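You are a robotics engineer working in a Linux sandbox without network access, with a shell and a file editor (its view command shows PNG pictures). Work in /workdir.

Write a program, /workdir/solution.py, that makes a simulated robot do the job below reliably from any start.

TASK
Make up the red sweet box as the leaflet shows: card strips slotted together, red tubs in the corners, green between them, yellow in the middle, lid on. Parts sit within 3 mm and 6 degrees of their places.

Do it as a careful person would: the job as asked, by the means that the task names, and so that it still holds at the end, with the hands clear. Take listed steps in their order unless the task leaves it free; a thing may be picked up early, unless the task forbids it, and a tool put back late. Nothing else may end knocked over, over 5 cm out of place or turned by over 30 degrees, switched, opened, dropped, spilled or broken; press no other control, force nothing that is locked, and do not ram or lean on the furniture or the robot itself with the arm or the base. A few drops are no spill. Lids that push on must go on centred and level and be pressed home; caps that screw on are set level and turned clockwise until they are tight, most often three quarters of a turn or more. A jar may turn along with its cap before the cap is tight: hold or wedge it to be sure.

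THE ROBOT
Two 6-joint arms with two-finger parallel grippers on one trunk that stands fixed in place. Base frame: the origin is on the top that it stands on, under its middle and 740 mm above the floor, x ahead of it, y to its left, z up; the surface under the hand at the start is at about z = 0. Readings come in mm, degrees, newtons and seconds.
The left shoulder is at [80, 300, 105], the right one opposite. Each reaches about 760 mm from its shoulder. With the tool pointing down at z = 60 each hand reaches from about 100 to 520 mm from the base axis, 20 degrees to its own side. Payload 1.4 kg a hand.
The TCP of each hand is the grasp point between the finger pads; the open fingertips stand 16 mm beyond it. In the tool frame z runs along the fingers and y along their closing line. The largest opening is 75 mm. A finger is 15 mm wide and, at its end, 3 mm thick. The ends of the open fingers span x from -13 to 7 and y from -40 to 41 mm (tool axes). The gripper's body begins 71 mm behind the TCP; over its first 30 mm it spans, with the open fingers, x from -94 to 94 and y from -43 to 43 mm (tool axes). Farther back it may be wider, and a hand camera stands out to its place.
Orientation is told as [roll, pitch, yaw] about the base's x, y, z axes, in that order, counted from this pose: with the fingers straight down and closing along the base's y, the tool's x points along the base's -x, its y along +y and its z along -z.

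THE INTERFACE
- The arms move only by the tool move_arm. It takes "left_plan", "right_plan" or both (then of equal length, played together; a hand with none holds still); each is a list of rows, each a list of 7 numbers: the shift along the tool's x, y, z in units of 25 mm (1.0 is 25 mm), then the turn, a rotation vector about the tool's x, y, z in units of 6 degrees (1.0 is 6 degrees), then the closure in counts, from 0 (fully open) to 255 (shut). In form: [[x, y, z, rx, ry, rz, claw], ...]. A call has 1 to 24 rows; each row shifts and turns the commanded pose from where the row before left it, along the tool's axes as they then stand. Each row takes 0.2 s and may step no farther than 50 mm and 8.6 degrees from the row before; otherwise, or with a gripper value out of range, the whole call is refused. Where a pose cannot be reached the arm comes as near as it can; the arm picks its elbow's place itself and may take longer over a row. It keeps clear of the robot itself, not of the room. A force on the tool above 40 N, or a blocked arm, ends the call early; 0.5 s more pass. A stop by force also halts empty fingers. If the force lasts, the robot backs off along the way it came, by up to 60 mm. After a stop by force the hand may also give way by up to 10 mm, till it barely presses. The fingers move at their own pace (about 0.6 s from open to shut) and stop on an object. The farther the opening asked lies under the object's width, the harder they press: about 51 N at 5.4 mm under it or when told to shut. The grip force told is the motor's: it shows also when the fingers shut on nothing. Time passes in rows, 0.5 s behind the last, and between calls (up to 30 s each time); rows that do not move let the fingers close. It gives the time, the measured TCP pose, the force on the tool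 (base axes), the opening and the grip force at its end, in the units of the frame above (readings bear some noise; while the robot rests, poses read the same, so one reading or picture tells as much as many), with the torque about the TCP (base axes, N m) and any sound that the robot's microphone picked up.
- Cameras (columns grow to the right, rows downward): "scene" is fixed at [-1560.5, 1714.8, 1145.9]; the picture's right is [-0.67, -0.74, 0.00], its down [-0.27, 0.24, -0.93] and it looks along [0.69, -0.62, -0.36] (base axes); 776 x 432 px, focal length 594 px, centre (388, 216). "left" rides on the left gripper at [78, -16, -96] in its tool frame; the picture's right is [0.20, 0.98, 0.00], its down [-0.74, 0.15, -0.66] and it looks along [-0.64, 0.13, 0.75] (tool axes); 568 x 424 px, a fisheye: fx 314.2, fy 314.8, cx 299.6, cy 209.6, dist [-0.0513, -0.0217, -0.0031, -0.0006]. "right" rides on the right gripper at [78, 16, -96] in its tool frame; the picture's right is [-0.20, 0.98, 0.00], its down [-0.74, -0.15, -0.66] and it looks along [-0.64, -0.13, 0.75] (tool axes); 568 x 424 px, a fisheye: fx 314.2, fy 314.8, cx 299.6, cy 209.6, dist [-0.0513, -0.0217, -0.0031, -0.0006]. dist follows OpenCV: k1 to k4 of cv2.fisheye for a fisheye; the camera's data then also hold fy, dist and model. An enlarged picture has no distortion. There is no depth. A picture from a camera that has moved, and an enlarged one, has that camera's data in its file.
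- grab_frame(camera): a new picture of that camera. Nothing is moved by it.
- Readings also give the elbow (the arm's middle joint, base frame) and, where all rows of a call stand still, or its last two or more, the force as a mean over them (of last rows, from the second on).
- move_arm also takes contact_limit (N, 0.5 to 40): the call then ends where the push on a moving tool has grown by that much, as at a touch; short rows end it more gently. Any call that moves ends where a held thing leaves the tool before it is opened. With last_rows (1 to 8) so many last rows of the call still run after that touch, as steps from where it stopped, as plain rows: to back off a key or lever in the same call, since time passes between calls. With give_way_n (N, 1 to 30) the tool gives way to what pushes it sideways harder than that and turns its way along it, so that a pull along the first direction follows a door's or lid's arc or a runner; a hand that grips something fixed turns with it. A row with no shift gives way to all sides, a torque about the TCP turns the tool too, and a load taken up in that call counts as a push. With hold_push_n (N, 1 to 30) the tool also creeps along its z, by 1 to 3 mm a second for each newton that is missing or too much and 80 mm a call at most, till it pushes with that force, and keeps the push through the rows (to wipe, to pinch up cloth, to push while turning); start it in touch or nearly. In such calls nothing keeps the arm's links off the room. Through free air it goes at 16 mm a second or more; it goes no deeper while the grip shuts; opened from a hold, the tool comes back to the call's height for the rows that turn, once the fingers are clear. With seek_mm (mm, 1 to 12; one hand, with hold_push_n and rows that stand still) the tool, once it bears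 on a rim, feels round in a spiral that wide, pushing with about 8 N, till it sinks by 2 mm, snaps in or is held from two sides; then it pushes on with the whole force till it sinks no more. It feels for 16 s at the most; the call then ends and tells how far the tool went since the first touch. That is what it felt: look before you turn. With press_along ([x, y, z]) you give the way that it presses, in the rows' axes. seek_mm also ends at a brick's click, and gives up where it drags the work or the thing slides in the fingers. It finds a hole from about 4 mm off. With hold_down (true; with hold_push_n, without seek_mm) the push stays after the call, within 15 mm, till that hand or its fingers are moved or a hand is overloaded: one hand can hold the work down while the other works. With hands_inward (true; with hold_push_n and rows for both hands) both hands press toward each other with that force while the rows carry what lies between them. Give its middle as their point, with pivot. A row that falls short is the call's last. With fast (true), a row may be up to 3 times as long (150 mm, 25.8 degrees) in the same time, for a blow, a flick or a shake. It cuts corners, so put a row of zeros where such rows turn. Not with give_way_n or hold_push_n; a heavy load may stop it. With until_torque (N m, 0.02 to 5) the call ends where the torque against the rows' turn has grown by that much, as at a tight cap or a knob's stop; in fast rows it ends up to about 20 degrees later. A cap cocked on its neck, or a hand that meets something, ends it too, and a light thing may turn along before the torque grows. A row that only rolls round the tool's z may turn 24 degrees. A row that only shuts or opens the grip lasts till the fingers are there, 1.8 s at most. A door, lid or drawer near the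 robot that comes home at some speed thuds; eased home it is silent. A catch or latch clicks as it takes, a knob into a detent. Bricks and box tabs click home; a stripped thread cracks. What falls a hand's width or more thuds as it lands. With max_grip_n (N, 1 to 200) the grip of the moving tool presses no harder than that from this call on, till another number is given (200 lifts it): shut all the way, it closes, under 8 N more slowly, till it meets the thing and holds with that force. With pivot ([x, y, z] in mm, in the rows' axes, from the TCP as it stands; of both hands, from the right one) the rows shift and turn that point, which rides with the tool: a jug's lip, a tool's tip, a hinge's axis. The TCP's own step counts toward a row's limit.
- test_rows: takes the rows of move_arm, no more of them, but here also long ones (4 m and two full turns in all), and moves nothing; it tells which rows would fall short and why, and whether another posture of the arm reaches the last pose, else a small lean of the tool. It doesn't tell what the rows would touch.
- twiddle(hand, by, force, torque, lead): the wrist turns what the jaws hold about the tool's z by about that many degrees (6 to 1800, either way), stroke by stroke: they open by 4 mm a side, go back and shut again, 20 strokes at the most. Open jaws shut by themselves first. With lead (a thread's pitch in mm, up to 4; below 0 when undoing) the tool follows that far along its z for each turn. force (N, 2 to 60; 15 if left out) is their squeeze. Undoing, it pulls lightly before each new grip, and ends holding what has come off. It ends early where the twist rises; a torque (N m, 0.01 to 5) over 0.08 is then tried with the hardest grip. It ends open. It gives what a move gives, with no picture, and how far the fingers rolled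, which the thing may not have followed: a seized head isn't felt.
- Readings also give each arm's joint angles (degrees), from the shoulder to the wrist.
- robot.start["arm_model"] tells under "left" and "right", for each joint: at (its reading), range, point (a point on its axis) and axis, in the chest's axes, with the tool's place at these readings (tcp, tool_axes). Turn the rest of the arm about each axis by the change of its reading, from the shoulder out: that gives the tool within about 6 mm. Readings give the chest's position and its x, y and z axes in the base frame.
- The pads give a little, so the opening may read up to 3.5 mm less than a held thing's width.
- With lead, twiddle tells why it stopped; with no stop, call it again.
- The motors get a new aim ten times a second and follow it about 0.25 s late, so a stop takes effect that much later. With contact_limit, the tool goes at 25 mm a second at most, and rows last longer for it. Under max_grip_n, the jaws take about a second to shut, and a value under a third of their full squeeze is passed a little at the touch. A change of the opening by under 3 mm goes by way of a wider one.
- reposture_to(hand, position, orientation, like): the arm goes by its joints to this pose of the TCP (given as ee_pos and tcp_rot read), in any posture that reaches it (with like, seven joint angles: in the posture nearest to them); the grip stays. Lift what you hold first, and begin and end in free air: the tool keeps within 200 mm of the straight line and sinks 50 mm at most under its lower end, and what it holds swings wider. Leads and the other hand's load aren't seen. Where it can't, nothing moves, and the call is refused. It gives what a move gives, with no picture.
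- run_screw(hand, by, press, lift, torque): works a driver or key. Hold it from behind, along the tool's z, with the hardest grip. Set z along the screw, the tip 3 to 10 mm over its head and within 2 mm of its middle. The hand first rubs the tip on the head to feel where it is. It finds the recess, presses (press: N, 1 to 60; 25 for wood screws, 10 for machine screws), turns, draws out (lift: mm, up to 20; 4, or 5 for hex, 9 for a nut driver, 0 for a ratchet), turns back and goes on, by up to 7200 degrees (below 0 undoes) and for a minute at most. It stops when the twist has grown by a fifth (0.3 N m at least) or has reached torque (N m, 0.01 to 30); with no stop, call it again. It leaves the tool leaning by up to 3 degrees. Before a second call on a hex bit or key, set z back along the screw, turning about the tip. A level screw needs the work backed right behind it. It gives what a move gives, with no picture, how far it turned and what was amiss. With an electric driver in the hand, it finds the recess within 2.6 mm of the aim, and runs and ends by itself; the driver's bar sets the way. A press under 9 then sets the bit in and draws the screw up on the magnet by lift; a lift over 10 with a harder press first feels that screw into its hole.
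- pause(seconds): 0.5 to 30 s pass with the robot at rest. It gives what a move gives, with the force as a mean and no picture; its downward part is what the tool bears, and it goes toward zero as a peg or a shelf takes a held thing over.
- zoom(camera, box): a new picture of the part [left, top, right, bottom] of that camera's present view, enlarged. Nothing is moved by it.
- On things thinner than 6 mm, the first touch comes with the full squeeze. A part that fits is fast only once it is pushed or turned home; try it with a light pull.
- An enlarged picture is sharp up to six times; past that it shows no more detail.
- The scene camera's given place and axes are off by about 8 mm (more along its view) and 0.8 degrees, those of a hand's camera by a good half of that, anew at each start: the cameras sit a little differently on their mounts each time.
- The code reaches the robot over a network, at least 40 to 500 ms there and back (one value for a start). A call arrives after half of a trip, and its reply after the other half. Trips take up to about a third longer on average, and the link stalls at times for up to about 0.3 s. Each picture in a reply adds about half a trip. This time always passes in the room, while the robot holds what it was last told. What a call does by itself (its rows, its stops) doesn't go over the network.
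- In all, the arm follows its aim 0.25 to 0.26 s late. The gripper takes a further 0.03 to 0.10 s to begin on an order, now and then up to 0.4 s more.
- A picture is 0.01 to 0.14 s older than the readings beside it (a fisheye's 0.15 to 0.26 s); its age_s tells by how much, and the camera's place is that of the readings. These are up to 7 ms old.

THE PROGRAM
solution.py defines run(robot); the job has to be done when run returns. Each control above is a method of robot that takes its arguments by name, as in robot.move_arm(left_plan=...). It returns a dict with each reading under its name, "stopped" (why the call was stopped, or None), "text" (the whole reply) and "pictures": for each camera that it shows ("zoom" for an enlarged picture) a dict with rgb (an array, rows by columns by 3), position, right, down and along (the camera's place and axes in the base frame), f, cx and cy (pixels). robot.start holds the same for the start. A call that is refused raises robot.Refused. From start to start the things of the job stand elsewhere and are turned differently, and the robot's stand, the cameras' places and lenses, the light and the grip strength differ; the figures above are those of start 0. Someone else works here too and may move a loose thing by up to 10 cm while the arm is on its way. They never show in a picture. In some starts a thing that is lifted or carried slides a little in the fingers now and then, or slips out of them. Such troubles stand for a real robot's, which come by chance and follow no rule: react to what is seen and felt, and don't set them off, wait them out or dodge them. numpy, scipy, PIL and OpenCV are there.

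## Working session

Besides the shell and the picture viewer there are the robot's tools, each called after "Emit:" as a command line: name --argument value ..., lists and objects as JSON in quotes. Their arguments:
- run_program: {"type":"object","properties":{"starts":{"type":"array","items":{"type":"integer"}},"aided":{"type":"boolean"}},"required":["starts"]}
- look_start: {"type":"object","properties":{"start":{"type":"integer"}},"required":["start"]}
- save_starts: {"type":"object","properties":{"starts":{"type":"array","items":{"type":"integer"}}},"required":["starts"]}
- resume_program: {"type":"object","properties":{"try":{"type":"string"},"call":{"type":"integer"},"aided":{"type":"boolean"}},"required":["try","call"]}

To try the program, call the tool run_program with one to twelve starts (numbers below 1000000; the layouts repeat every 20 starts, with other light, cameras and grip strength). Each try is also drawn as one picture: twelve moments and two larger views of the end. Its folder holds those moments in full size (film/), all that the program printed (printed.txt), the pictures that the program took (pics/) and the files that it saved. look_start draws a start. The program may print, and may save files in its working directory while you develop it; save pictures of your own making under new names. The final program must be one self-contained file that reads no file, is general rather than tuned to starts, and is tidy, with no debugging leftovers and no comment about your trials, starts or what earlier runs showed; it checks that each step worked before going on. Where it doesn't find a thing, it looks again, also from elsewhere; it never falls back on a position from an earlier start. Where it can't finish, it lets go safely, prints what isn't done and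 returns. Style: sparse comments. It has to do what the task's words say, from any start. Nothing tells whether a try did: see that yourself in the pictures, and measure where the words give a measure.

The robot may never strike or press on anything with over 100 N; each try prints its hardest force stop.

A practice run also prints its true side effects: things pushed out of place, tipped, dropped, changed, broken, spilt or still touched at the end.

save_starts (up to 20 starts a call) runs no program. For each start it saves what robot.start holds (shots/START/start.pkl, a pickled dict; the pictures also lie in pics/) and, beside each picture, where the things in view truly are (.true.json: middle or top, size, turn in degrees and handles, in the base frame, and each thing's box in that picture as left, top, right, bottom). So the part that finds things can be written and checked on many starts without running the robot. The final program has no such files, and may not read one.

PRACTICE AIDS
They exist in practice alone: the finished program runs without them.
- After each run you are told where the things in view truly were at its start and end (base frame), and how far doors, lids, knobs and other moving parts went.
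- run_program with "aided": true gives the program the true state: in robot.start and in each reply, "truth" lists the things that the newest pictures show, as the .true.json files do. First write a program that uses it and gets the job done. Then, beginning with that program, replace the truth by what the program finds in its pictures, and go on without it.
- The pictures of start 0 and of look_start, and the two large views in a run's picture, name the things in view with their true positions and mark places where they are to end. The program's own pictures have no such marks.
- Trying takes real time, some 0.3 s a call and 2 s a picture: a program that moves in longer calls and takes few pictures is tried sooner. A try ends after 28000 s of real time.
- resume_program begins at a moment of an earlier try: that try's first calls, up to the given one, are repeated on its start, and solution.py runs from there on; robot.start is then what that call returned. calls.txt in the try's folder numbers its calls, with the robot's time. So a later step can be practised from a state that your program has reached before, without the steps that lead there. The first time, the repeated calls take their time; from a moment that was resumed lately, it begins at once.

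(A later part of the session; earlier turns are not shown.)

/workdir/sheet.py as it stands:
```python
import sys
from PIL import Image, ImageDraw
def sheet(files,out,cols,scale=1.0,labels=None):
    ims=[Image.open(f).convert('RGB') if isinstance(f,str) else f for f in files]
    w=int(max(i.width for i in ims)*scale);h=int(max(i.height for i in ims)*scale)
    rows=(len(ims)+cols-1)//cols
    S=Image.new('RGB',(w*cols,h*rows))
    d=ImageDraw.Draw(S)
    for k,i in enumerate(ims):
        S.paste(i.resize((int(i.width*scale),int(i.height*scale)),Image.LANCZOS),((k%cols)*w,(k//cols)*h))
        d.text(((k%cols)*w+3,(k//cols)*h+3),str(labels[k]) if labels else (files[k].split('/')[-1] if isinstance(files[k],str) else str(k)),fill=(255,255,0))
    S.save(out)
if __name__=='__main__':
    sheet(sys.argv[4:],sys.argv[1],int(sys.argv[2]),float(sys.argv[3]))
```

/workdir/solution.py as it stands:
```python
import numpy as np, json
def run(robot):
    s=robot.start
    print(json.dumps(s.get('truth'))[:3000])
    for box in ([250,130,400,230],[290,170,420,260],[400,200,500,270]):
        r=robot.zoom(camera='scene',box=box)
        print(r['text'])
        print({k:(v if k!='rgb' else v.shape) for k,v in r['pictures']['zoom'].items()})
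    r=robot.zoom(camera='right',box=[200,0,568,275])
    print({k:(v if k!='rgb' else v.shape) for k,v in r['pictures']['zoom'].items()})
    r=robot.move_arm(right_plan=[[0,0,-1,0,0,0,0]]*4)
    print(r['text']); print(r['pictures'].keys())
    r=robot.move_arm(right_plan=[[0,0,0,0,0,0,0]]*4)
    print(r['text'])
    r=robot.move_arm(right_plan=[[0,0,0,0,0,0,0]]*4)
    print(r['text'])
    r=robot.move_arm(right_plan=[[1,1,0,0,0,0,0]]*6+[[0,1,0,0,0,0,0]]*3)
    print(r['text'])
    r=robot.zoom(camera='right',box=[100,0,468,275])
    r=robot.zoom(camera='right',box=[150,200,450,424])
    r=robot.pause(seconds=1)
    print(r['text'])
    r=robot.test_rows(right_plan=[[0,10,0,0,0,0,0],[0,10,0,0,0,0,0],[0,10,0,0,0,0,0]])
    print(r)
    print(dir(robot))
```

View /workdir/runs/003_start6/film.png

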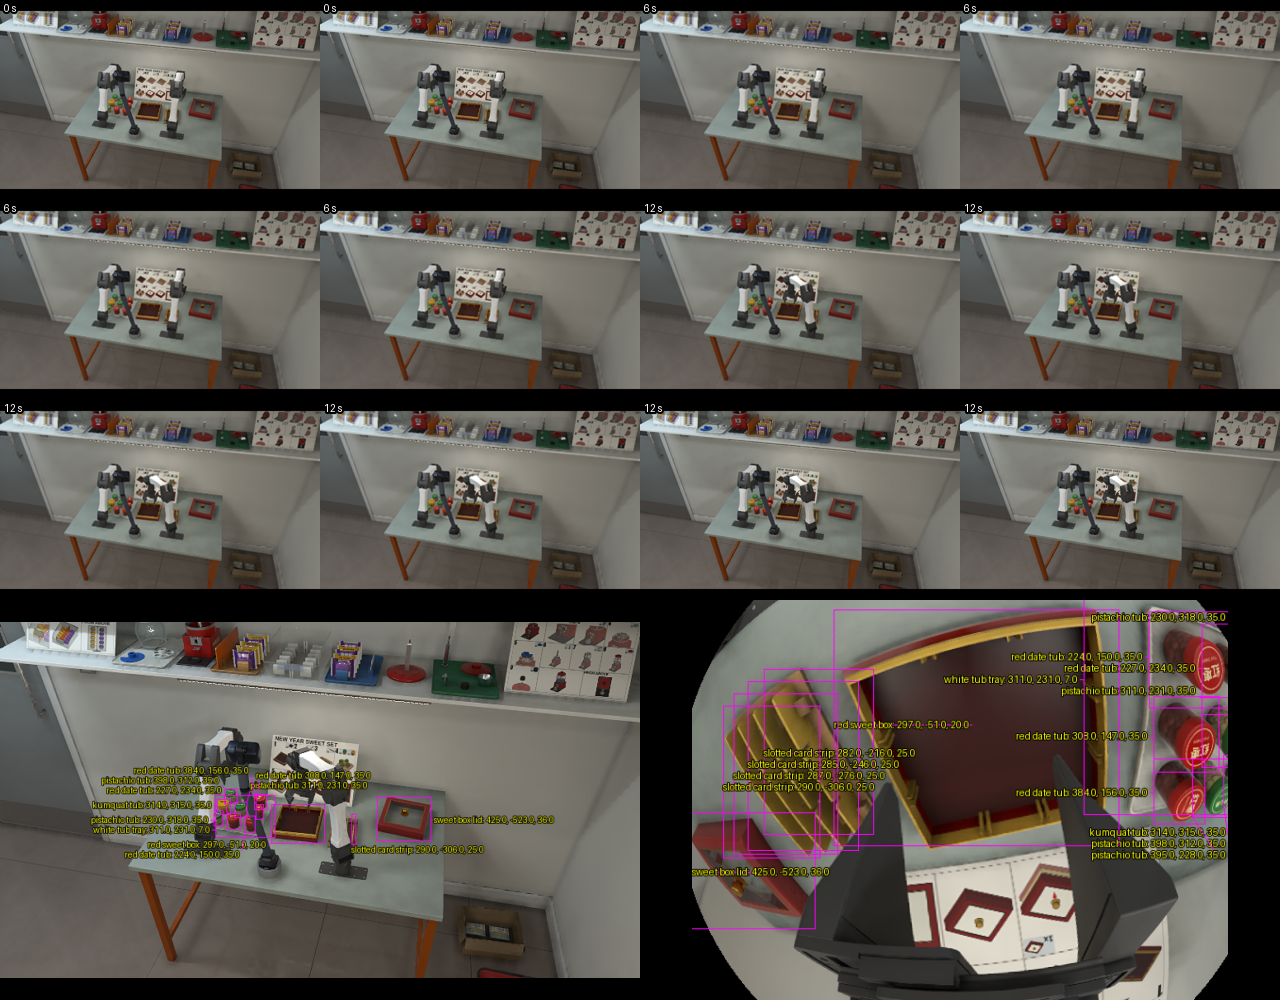

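```bash
cd /workdir && python3 -c "
from sheet import sheet
from PIL import Image
p='runs/003_start6/pics/'
sheet([p+'001_zoom.png',p+'002_zoom.png',p+'003_zoom.png'],'tmp/a.png',2,1.2)
sheet([p+'004_zoom.png',p+'010_zoom.png',p+'011_zoom.png'],'tmp/b.png',3,1.1)
"; cat runs/003_start6/pics/01*.json
```

```text
{"position": [174.4, -58.0, 249.6], "right": [0.2052, 0.9786, 0.0138], "down": [0.7489, -0.1661, 0.6415], "along": [0.6302, -0.1213, -0.7669], "f": 303.9, "cx": 323.5, "cy": 414.5, "age_s": 0.21}{"position": [174.5, -58.0, 249.7], "right": [0.2051, 0.9787, 0.0139], "down": [0.7489, -0.1661, 0.6416], "along": [0.6302, -0.1212, -0.7669], "f": 409.4, "cx": 282.8, "cy": 87.9, "age_s": 0.223}
```

View /workdir/tmp/a.png

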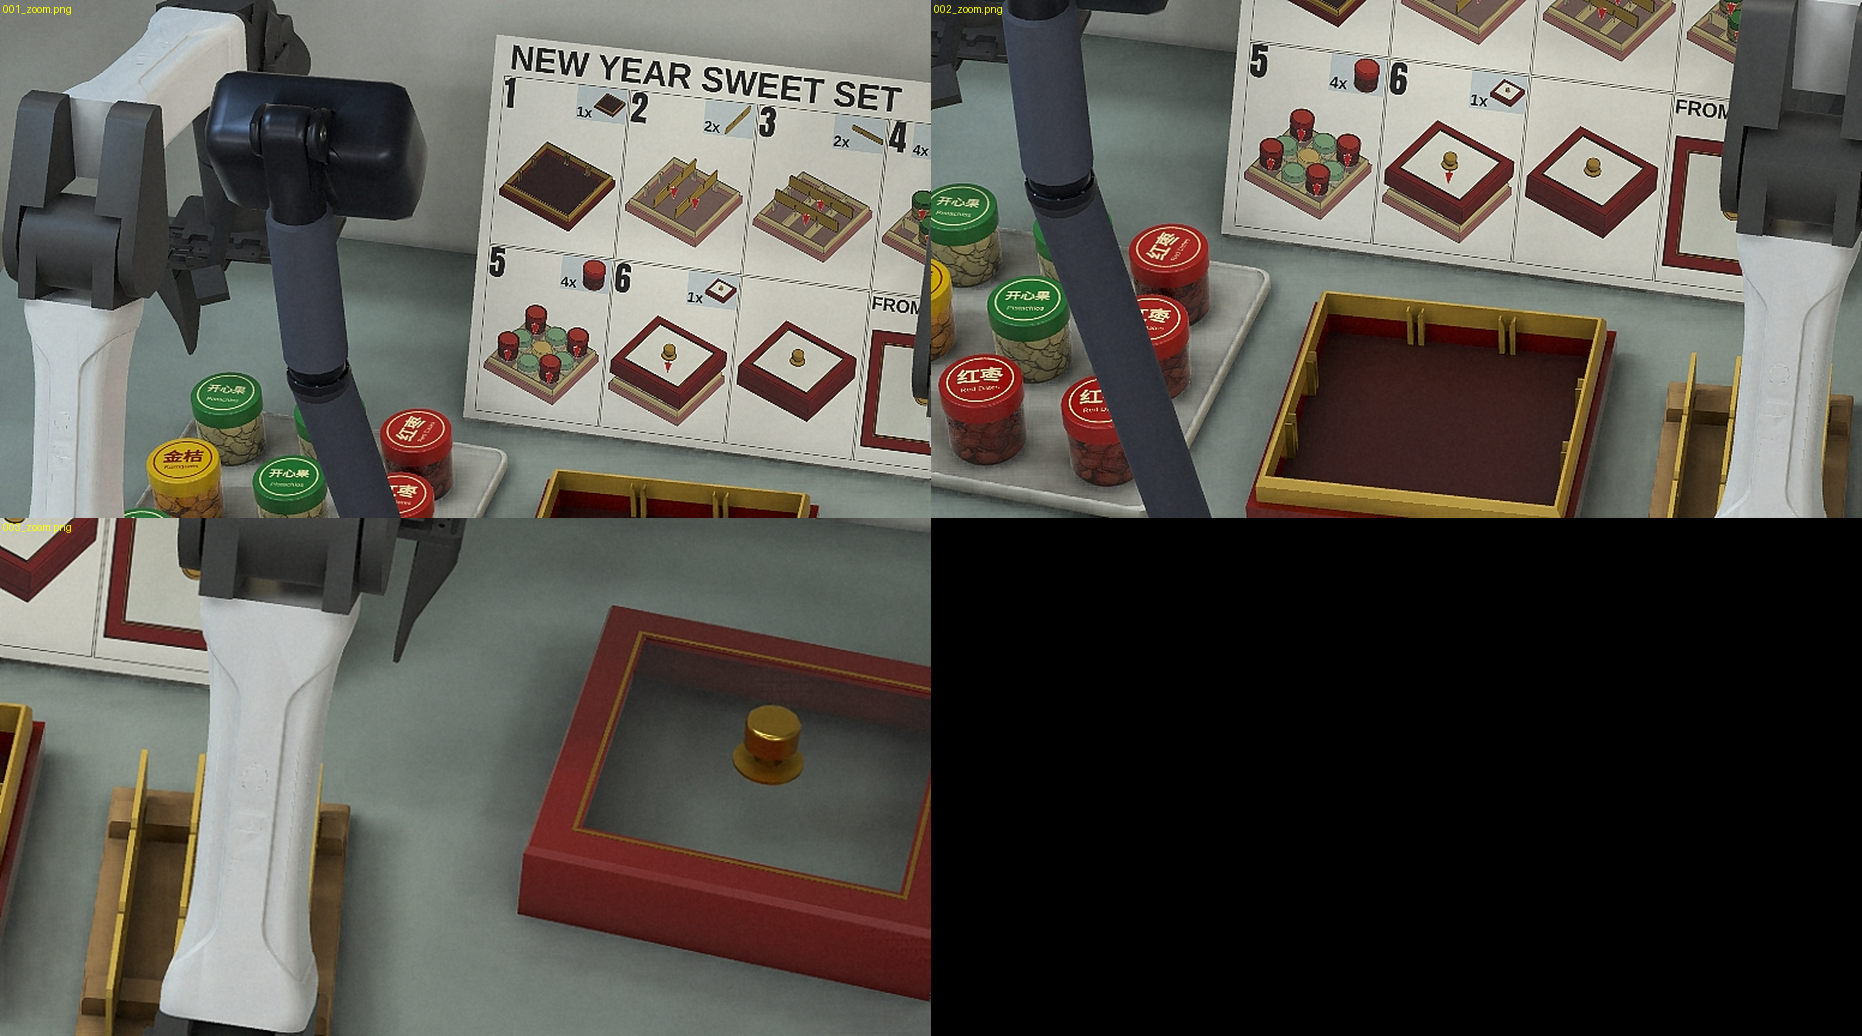

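View /workdir/tmp/b.png

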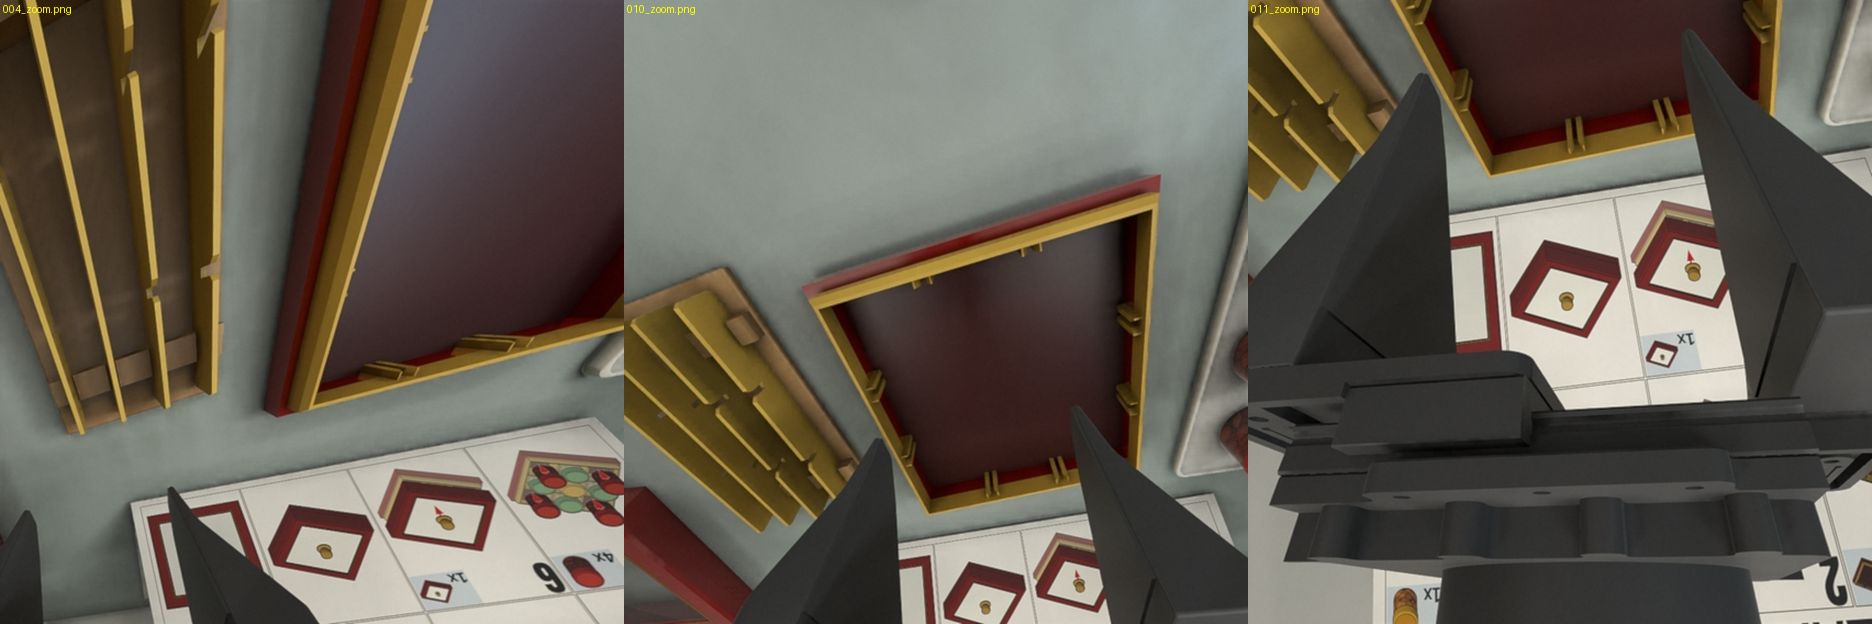

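```bash
cd /workdir && mkdir -p src && cat > src/base0.py <<'E'
import numpy as np, pickle, json
from scipy.spatial.transform import Rotation as Rot
DOWN = np.diag([-1.0, 1.0, -1.0])
def pose(R, p):
    T = np.eye(4); T[:3, :3] = R; T[:3, 3] = p
    return T
def inv(T):
    return pose(T[:3, :3].T, -T[:3, :3].T @ T[:3, 3])
def rotv(v): return Rot.from_rotvec(v).as_matrix()
def logr(R): return Rot.from_matrix(R).as_rotvec()
def tool(p, yaw=0, lean=0, roll=0):
    return pose(Rot.from_euler('xyz', [roll, -lean, yaw], degrees=True).as_matrix() @ DOWN, p)
def read_pose(r, h):
    return pose(Rot.from_euler('xyz', r[h + '_tcp_rot'], degrees=True).as_matrix() @ DOWN, r[h + '_ee_pos'])
def rows_between(A, B, claw, step=30, turn=7):
    d = B[:3, 3] - A[:3, 3]; w = logr(A[:3, :3].T @ B[:3, :3])
    n = int(max(1, np.ceil(np.linalg.norm(d) / step), np.ceil(np.degrees(np.linalg.norm(w)) / turn)))
    rows = []
    for k in range(n):
        R = A[:3, :3] @ rotv(w * k / n)
        rows.append([*(R.T @ d / n / 25), *(np.degrees(w) / n / 6), claw])
    return [[float(x) for x in r] for r in rows]
class X:
    def __init__(s, robot):
        s.r = robot; s.last = robot.start; s.claw = {'left': 0, 'right': 0}; s.log = []
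    def go(s, h, T, **kw):
        rows = rows_between(read_pose(s.last, h), T, s.claw[h])
        while rows:
            s.last = s.r.move_arm(**{h + '_plan': rows[:24]}, **kw); rows = rows[24:]
        s.say(h)
    def rows(s, h, rows, **kw):
        s.last = s.r.move_arm(**{h + '_plan': rows}, **kw); s.say(h)
    def say(s, h):
        r = s.last
        print(r['t'], h, r[h + '_ee_pos'], r[h + '_tcp_rot'], r[h + '_joint angles'], r[h + '_wrist_force'], r[h+'_opening'], r['stopped'], [v for k, v in r.items() if 'reach' in k])
    def snap(s, cam, box=None, tag=''):
        r = s.r.grab_frame(camera=cam) if box is None else s.r.zoom(camera=cam, box=[int(b) for b in box])
        p = r['pictures']['zoom' if box is not None else cam]
        s.log.append(dict(tag=tag, cam=cam, box=box, pic=p, read={k: v for k, v in s.last.items() if k not in ('pictures', 'truth', 'text')}, truth=r.get('truth')))
        return p
    def save(s):
        pickle.dump(s.log, open('log.pkl', 'wb'))
def fish(p, P):
    d = np.array(P, float) - p['position']
    x, y, z = d @ p['right'], d @ p['down'], d @ p['along']
    rr = np.hypot(x, y); th = np.arctan2(rr, z); k = p['dist']
    td = th * (1 + k[0] * th**2 + k[1] * th**4 + k[2] * th**6 + k[3] * th**8)
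    return np.array([p['cx'] + p['f'] * td * x / rr, p['cy'] + p['fy'] * td * y / rr])
E
cat src/base0.py > solution.py; cat >> solution.py <<'E'
def run(robot):
    x = X(robot); h='right'
    def around(p,P,half,tag=''):
        u=fish(p,P); u=np.clip(u,[half,half],[568-half,424-half])
        x.snap(h,[u[0]-half,u[1]-half,u[0]+half,u[1]+half],tag)
    B=np.array([297,-51,0.])
    x.go(h,tool(B+[-20,0,110],0,-20))
    p=x.snap(h); x.snap(h,[60,0,508,330])
    around(p,B+[93,-31+5,25],45); around(p,B+[31,93,25],45)
    x.go(h,tool(B+[50,-31,80],0,0))
    p=x.snap(h); around(p,B+[95,-26,25],45); around(p,B+[95,-90,30],45)
    x.go(h,tool(B+[140,-31,110],0,-25))
    p=x.snap(h); around(p,B+[95,-26,25],45); around(p,B+[95,-90,30],45)
    x.go(h,tool(B+[0,-130,110],70,10))
    p=x.snap(h); around(p,B+[0,-100,25],60); around(p,B+[95,-100,25],60)
    x.go(h,tool([290,-260,100],75,0))
    p=x.snap(h); around(p,[282+31,-213,35],45);around(p,[282+85,-208,25],45); around(p,[290+31,-303,25],45)
    x.go(h,tool([290,-330,90],80,10))
    p=x.snap(h); around(p,[290+31,-303,25],45); around(p,[290+80,-300,25],45)
    x.go(h,tool([400,-480,120],-30,0))
    p=x.snap(h); around(p,[425,-523,60],45); x.snap(h,[60,0,508,330])
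    x.go(h,tool([300,-300,110],0,0))
    for ax in (0,1,2):
        for sg in (1,-1):
            for k in range(6):
                r=[0.]*7; r[ax]=sg*0.04
                x.rows(h,[r])
    h='left'
    x.go(h,tool([300,200,120],-40,10))
    p=x.snap(h); around(p,[308,147,40],70); around(p,[384,156,40],70)
    x.save()
E
```

```text
(no output)
```

Emit:
run_program --starts '[6]' --aided true

```text
start 6: the program ran to its end; ended at 69 s after 71 calls; force stops 0; side effects: none; picture: runs/004_start6/film.png
truly, at the start (base frame, mm): red sweet box middle [297.0, -51.0, 20.0], turned -87.0 degrees; slotted card strip middle [282.0, -216.0, 25.0], turned 5.0 degrees; slotted card strip middle [285.0, -246.0, 25.0], turned 5.0 degrees; slotted card strip middle [287.0, -276.0, 25.0], turned 5.0 degrees; slotted card strip middle [290.0, -306.0, 25.0], turned 5.0 degrees; pistachio tub middle [230.0, 318.0, 35.0], turned -117.0 degrees; red date tub middle [227.0, 234.0, 35.0], turned -70.0 degrees; red date tub middle [224.0, 150.0, 35.0], turned -73.0 degrees; kumquat tub middle [314.0, 315.0, 35.0], turned -76.0 degrees; pistachio tub middle [311.0, 231.0, 35.0], turned -79.0 degrees; red date tub middle [308.0, 147.0, 35.0], turned -82.0 degrees; pistachio tub middle [398.0, 312.0, 35.0], turned -85.0 degrees; pistachio tub middle [395.0, 228.0, 35.0], turned -88.0 degrees; red date tub middle [384.0, 156.0, 35.0], turned -7.0 degrees; sweet box lid middle [425.0, -523.0, 36.0], turned -96.0 degrees; white tub tray middle [311.0, 231.0, 7.0], turned -92.0 degrees
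truly, at the end (base frame, mm): red sweet box middle [297.0, -51.0, 20.0], turned -87.0 degrees; slotted card strip middle [282.0, -216.0, 25.0], turned 5.0 degrees; slotted card strip middle [285.0, -246.0, 25.0], turned 5.0 degrees; slotted card strip middle [287.0, -276.0, 25.0], turned 5.0 degrees; slotted card strip middle [290.0, -306.0, 25.0], turned 5.0 degrees; pistachio tub middle [230.0, 318.0, 35.0], turned -117.0 degrees; red date tub middle [227.0, 234.0, 35.0], turned -70.0 degrees; red date tub middle [224.0, 150.0, 35.0], turned -73.0 degrees; kumquat tub middle [314.0, 315.0, 35.0], turned -76.0 degrees; pistachio tub middle [311.0, 231.0, 35.0], turned -79.0 degrees; red date tub middle [308.0, 147.0, 35.0], turned -82.0 degrees; pistachio tub middle [398.0, 312.0, 35.0], turned -85.0 degrees; pistachio tub middle [395.0, 228.0, 35.0], turned -88.0 degrees; red date tub middle [384.0, 156.0, 35.0], turned -7.0 degrees; sweet box lid middle [425.0, -523.0, 36.0], turned -96.0 degrees; strip rack middle [286.0, -261.0, 10.0], turned -85.0 degrees
 104.8, 72.8, 89.6, 0.9] [-2.0, -0.7, 0.3] 75.0 None []
46.8 right [298.9, -295.7, 109.8] [0.4, 1.0, -0.8] [0.5, 3.4, 0.0, 104.8, 72.8, 89.6, 1.4] [-1.6, -1.5, -0.4] 75.0 None []
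47.8 right [299.0, -295.8, 109.8] [0.4, 1.0, -0.8] [0.5, 3.4, 0.0, 104.8, 72.8, 89.6, 1.3] [-2.9, -0.3, -0.3] 75.0 None []
48.9 right [299.0, -296.2, 109.8] [0.4, 1.0, -0.9] [0.4, 3.4, 0.0, 104.8, 72.8, 89.6, 1.3] [-2.6, 0.3, -0.5] 75.0 None []
49.9 right [299.0, -296.5, 109.8] [0.4, 1.0, -0.9] [0.4, 3.4, 0.0, 104.8, 72.8, 89.6, 1.3] [-2.0, 0.4, -0.5] 75.0 None []
50.9 right [298.8, -296.7, 109.7] [0.3, 1.0, -1.0] [0.3, 3.4, 0.0, 104.8, 72.8, 89.6, 1.3] [-1.6, 0.8, 0.0] 75.0 None []
51.9 right [298.9, -296.8, 109.7] [0.3, 1.0, -1.1] [0.2, 3.4, 0.0, 104.8, 72.8, 89.6, 1.3] [-2.2, 0.8, -0.8] 75.0 None []
53.0 right [299.0, -297.9, 109.7] [0.3, 1.0, -1.1] [0.0, 3.4, 0.0, 104.8, 72.8, 89.6, 1.1] [-2.7, 1.1, -0.4] 75.0 None []
54.0 right [299.5, -298.5, 109.6] [0.3, 0.8, -1.1] [-0.1, 3.4, 0.0, 104.8, 72.7, 89.6, 1.0] [0.2, 1.1, 0.8] 75.0 None []
55.0 right [300.3, -298.5, 109.2] [0.3, 0.6, -1.1] [-0.1, 3.4, 0.0, 104.8, 72.4, 89.6, 1.1] [-0.9, 0.8, 1.4] 75.0 None []
56.0 right [300.3, -298.3, 109.1] [0.3, 0.6, -1.1] [0.0, 3.4, 0.0, 104.8, 72.4, 89.6, 1.1] [-0.2, 0.0, 1.1] 75.0 None []
57.1 right [300.8, -298.6, 108.6] [0.3, 0.6, -1.1] [-0.1, 3.4, 0.0, 105.0, 72.2, 89.6, 1.0] [0.0, 1.2, 1.8] 75.0 None []
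58.1 right [301.5, -298.6, 108.0] [0.3, 0.4, -1.1] [-0.1, 3.5, 0.0, 105.0, 72.0, 89.7, 1.0] [-0.9, 0.8, 1.2] 75.0 None []
59.1 right [300.7, -298.4, 107.1] [0.3, 0.6, -1.1] [-0.1, 3.4, 0.0, 105.3, 71.9, 89.7, 1.0] [0.6, -0.2, 2.4] 75.0 None []
60.2 right [300.7, -298.5, 107.0] [0.3, 0.6, -1.1] [-0.1, 3.5, 0.0, 105.3, 71.9, 89.7, 1.0] [-1.6, 0.6, 0.7] 75.0 None []
61.2 right [300.7, -298.6, 107.0] [0.3, 0.6, -1.1] [-0.1, 3.5, 0.0, 105.2, 71.9, 89.7, 1.0] [-1.5, 1.8, -0.1] 75.0 None []
62.2 right [300.6, -298.6, 107.0] [0.3, 0.7, -1.1] [-0.1, 3.5, 0.0, 105.2, 71.9, 89.7, 1.0] [-3.1, 1.1, -0.5] 75.0 None []
63.2 right [300.4, -298.7, 107.2] [0.3, 0.7, -1.1] [-0.2, 3.5, 0.0, 105.2, 72.0, 89.7, 0.9] [0.3, 1.6, 0.0] 75.0 None []
64.3 right [300.3, -298.7, 107.3] [0.3, 0.7, -1.1] [-0.2, 3.5, 0.0, 105.2, 72.0, 89.7, 0.9] [-1.8, 1.9, -2.0] 75.0 None []
65.3 right [301.1, -299.0, 107.8] [0.3, 0.6, -1.1] [-0.2, 3.5, 0.0, 105.0, 72.1, 89.7, 0.9] [-3.9, 0.4, -1.7] 75.0 None []
67.3 left [298.2, 199.7, 119.9] [0.0, -9.2, -39.3] [23.8, -1.9, 0.0, 106.8, 66.3, 87.6, -15.3] [5.0, -1.8, 2.5] 75.0 None []
```

```bash
cd /workdir/runs/004_start6 && ls . pics | head -80; head -28 printed.txt; cd /workdir; python3 - <<'E'
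import pickle
from sheet import sheet
from PIL import Image
L=pickle.load(open('runs/004_start6/log.pkl','rb'))
ims=[Image.fromarray(l['pic']['rgb']).rotate(180) for l in L]
sheet(ims[:12],'tmp/a.png',4,0.85)
sheet(ims[12:],'tmp/b.png',4,0.8,list(range(12,40)))
for i,l in enumerate(L): print(i,l['box'],l['pic']['f'],l['pic']['cx'],l['pic']['cy'])
E
```

```text
.:
calls.txt
film
film.png
log.pkl
pics
printed.txt
solution.py

pics:
000_left.json
000_left.png
000_right.json
000_right.png
000_scene.json
000_scene.png
002_right.json
002_right.png
003_zoom.json
003_zoom.png
004_zoom.json
004_zoom.png
005_zoom.json
005_zoom.png
008_right.json
008_right.png
009_zoom.json
009_zoom.png
010_zoom.json
010_zoom.png
012_right.json
012_right.png
013_zoom.json
013_zoom.png
014_zoom.json
014_zoom.png
017_right.json
017_right.png
018_zoom.json
018_zoom.png
019_zoom.json
019_zoom.png
021_right.json
021_right.png
022_zoom.json
022_zoom.png
023_zoom.json
023_zoom.png
024_zoom.json
024_zoom.png
027_right.json
027_right.png
028_zoom.json
028_zoom.png
029_zoom.json
029_zoom.png
032_right.json
032_right.png
033_zoom.json
033_zoom.png
034_zoom.json
034_zoom.png
081_left.json
081_left.png
082_zoom.json
082_zoom.png
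083_zoom.json
083_zoom.png
2.3 right [313.4, -127.8, 113.2] [0.3, 13.3, 0.1] [27.1, 26.7, 0.0, 77.9, 87.1, 83.7, 26.4] [-4.1, -3.2, -1.2] 75.0 None ['row 8 (row 8: joint 4 at its end (1 is at the shoulder); short by 27.0 mm and 2.0 degrees)']
5.8 right [346.0, -79.6, 83.7] [0.8, 0.6, -0.2] [33.2, 28.3, 0.0, 78.6, 73.2, 88.9, 33.4] [-4.9, -3.5, -1.3] 75.0 None []
8.5 right [372.1, -79.0, 88.9] [-0.3, 7.4, -0.4] [30.4, 41.3, 0.0, 58.3, 86.9, 86.5, 30.6] [-8.3, -3.2, -1.8] 75.0 None ['row 2 (row 2: joint 4 at its end (1 is at the shoulder); short by 18.0 mm and 5.0 degrees)']
13.0 right [299.3, -182.5, 107.2] [1.1, -8.7, 69.6] [28.2, 0.7, 0.0, 107.0, 66.5, 83.4, -41.1] [4.1, 4.7, 1.4] 75.0 None []
15.9 right [293.8, -254.6, 99.0] [-0.3, -1.8, 75.3] [18.9, -3.4, 0.0, 113.5, 68.6, 88.6, -56.5] [-1.3, 1.1, -1.3] 75.0 None []
19.2 right [289.3, -334.9, 90.0] [0.1, -8.8, 79.9] [-4.2, -8.3, 0.0, 119.2, 68.3, 81.2, -84.1] [5.6, 1.1, 2.0] 75.0 None []
24.7 right [399.0, -476.5, 121.6] [1.0, -0.4, -28.8] [-28.0, 36.2, 0.0, 57.5, 85.9, 89.0, 0.8] [-11.0, 7.1, -5.2] 75.0 None []
28.3 right [302.1, -302.4, 108.9] [0.4, 1.3, -0.8] [-0.8, 4.4, 0.0, 104.0, 73.0, 89.6, 0.0] [6.3, -0.7, 3.1] 75.0 None []
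29.4 right [301.9, -302.3, 108.8] [0.4, 1.4, -0.8] [-0.8, 4.4, 0.0, 104.0, 73.0, 89.6, 0.0] [3.8, -1.6, 1.0] 75.0 None []
30.4 right [301.1, -302.3, 109.1] [0.4, 1.3, -0.8] [-0.7, 4.2, 0.0, 104.1, 73.0, 89.6, 0.1] [4.6, -1.5, 1.3] 75.0 None []
31.4 right [299.2, -301.8, 108.1] [0.4, 1.5, -0.8] [-0.7, 3.9, 0.0, 104.7, 72.9, 89.6, 0.1] [3.4, -1.1, 1.4] 75.0 None []
32.5 right [298.1, -301.6, 108.4] [0.4, 1.4, -0.8] [-0.7, 3.6, 0.0, 104.9, 72.9, 89.6, 0.1] [4.3, -1.6, 0.4] 75.0 None []
33.5 right [297.3, -301.6, 108.6] [0.4, 1.4, -0.8] [-0.7, 3.4, 0.0, 105.1, 72.9, 89.6, 0.1] [3.5, -1.2, 1.6] 75.0 None []
34.5 right [296.8, -301.5, 108.7] [0.4, 1.3, -0.8] [-0.7, 3.3, 0.0, 105.2, 72.9, 89.6, 0.1] [4.0, -1.0, 1.7] 75.0 None []
35.5 right [296.8, -301.4, 108.7] [0.4, 1.4, -0.8] [-0.7, 3.3, 0.0, 105.2, 72.9, 89.6, 0.1] [2.5, -1.4, 0.2] 75.0 None []
36.5 right [296.9, -301.4, 108.7] [0.4, 1.3, -0.8] [-0.7, 3.3, 0.0, 105.2, 72.9, 89.6, 0.1] [1.8, -1.7, 0.7] 75.0 None []
37.6 right [297.0, -300.9, 108.7] [0.4, 1.4, -0.8] [-0.5, 3.3, 0.0, 105.2, 72.9, 89.6, 0.2] [-1.7, -2.0, -1.0] 75.0 None []
38.6 right [297.1, -301.0, 108.8] [0.4, 1.3, -0.8] [-0.5, 3.3, 0.0, 105.2, 72.9, 89.6, 0.2] [-0.3, 0.1, -0.2] 75.0 None []
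39.6 right [297.2, -300.9, 108.9] [0.4, 1.3, -0.8] [-0.5, 3.3, 0.0, 105.1, 72.9, 89.6, 0.2] [-2.1, -0.5, -2.1] 75.0 None []
40.6 right [298.2, -301.2, 109.6] [0.4, 1.1, -0.8] [-0.5, 3.4, 0.0, 104.9, 72.9, 89.6, 0.2] [-3.6, -0.1, -0.2] 75.0 None []
41.6 right [298.2, -301.1, 109.8] [0.4, 1.1, -0.8] [-0.5, 3.4, 0.0, 104.8, 72.9, 89.6, 0.2] [-2.9, -1.1, -2.1] 75.0 None []
42.7 right [298.4, -299.8, 109.5] [0.4, 1.1, -0.8] [-0.3, 3.4, 0.0, 104.8, 72.9, 89.6, 0.4] [-3.2, -0.4, -2.2] 75.0 None []
43.7 right [298.8, -299.2, 109.4] [0.4, 1.0, -0.8] [-0.2, 3.4, 0.0, 104.8, 72.8, 89.6, 0.6] [-2.9, -0.8, -0.6] 75.0 None []
44.8 right [298.8, -297.7, 109.9] [0.4, 1.0, -0.7] [0.1, 3.4, 0.0, 104.8, 72.8, 89.6, 0.9] [-3.3, -1.0, -0.2] 75.0 None []
45.8 right [298.8, -297.5, 109.9] [0.4, 1.0, -0.8] [0.2, 3.4, 0.0, 104.8, 72.8, 89.6, 0.9] [-2.0, -0.7, 0.3] 75.0 None []
46.8 right [298.9, -295.7, 109.8] [0.4, 1.0, -0.8] [0.5, 3.4, 0.0, 104.8, 72.8, 89.6, 1.4] [-1.6, -1.5, -0.4] 75.0 None []
47.8 right [299.0, -295.8, 109.8] [0.4, 1.0, -0.8] [0.5, 3.4, 0.0, 104.8, 72.8, 89.6, 1.3] [-2.9, -0.3, -0.3] 75.0 None []
48.9 right [299.0, -296.2, 109.8] [0.4, 1.0, -0.9] [0.4, 3.4, 0.0, 104.8, 72.8, 89.6, 1.3] [-2.6, 0.3, -0.5] 75.0 None []
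0 None 314.2 299.6 209.6
1 [60, 0, 508, 330] 172.0 368.6 368.6
2 [np.float64(346.09192588564497), np.float64(183.12387564106905), np.float64(436.09192588564497), np.float64(273.12387564106905)] 1727.4 -258.0 171.5
3 [np.float64(476.64146634779297), np.float64(89.60253588871544), np.float64(566.641466347793), np.float64(179.60253588871544)] 706.7 -457.7 555.0
4 None 314.2 299.6 209.6
5 [np.float64(273.11275980154204), np.float64(153.0382383835314), np.float64(363.11275980154204), np.float64(243.0382383835314)] 1935.0 165.8 358.2
6 [np.float64(177.45900317547262), np.float64(174.32278332785955), np.float64(267.4590031754726), np.float64(264.32278332785955)] 1795.7 754.7 225.2
7 None 314.2 299.6 209.6
8 [np.float64(269.46867622925583), np.float64(125.98095727692296), np.float64(359.46867622925583), np.float64(215.98095727692296)] 1906.1 191.4 534.6
9 [np.float64(169.57548567922044), np.float64(148.15342566193334), np.float64(259.57548567922044), np.float64(238.15342566193334)] 1753.6 795.8 385.6
10 None 314.2 299.6 209.6
11 [np.float64(263.9140119845705), np.float64(73.70874116601516), np.float64(383.9140119845705), np.float64(193.70874116601516)] 1316.1 172.4 637.2
12 [np.float64(154.67811977817132), np.float64(132.08964675688753), np.float64(274.6781197781713), np.float64(252.08964675688753)] 1292.0 673.4 366.9
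13 None 314.2 299.6 209.6
14 [np.float64(258.2865634873745), np.float64(146.08705158593216), np.float64(348.2865634873745), np.float64(236.08705158593216)] 1935.0 261.7 402.2
15 [np.float64(195.77239794514134), np.float64(167.74108130295272), np.float64(285.77239794514134), np.float64(257.7410813029527)] 1864.2 654.4 268.4
16 [np.float64(174.18457023735192), np.float64(30.232621649765917), np.float64(264.1845702373519), np.float64(120.23262164976592)] 1341.1 700.2 963.9
17 None 314.2 299.6 209.6
18 [np.float64(225.28088498223457), np.float64(126.43765277749566), np.float64(315.28088498223457), np.float64(216.43765277749566)] 1889.1 472.0 528.2
19 [np.float64(164.80686653221426), np.float64(150.98270157931537), np.float64(254.80686653221426), np.float64(240.98270157931537)] 1736.8 822.3 373.4
20 None 314.2 299.6 209.6
21 [np.float64(224.93595351280896), np.float64(153.95799463896378), np.float64(314.93595351280896), np.float64(243.95799463896378)] 1920.4 478.6 358.0
22 [60, 0, 508, 330] 172.0 368.6 368.6
23 None 314.2 299.6 209.6
24 [np.float64(171.93691978049054), np.float64(73.95290087311093), np.float64(311.93691978049054), np.float64(213.95290087311093)] 1092.2 524.1 555.1
25 [np.float64(235.96608459691436), np.float64(137.10452010908412), np.float64(375.96608459691436), np.float64(277.1045201090841)] 1223.6 261.1 295.0
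```

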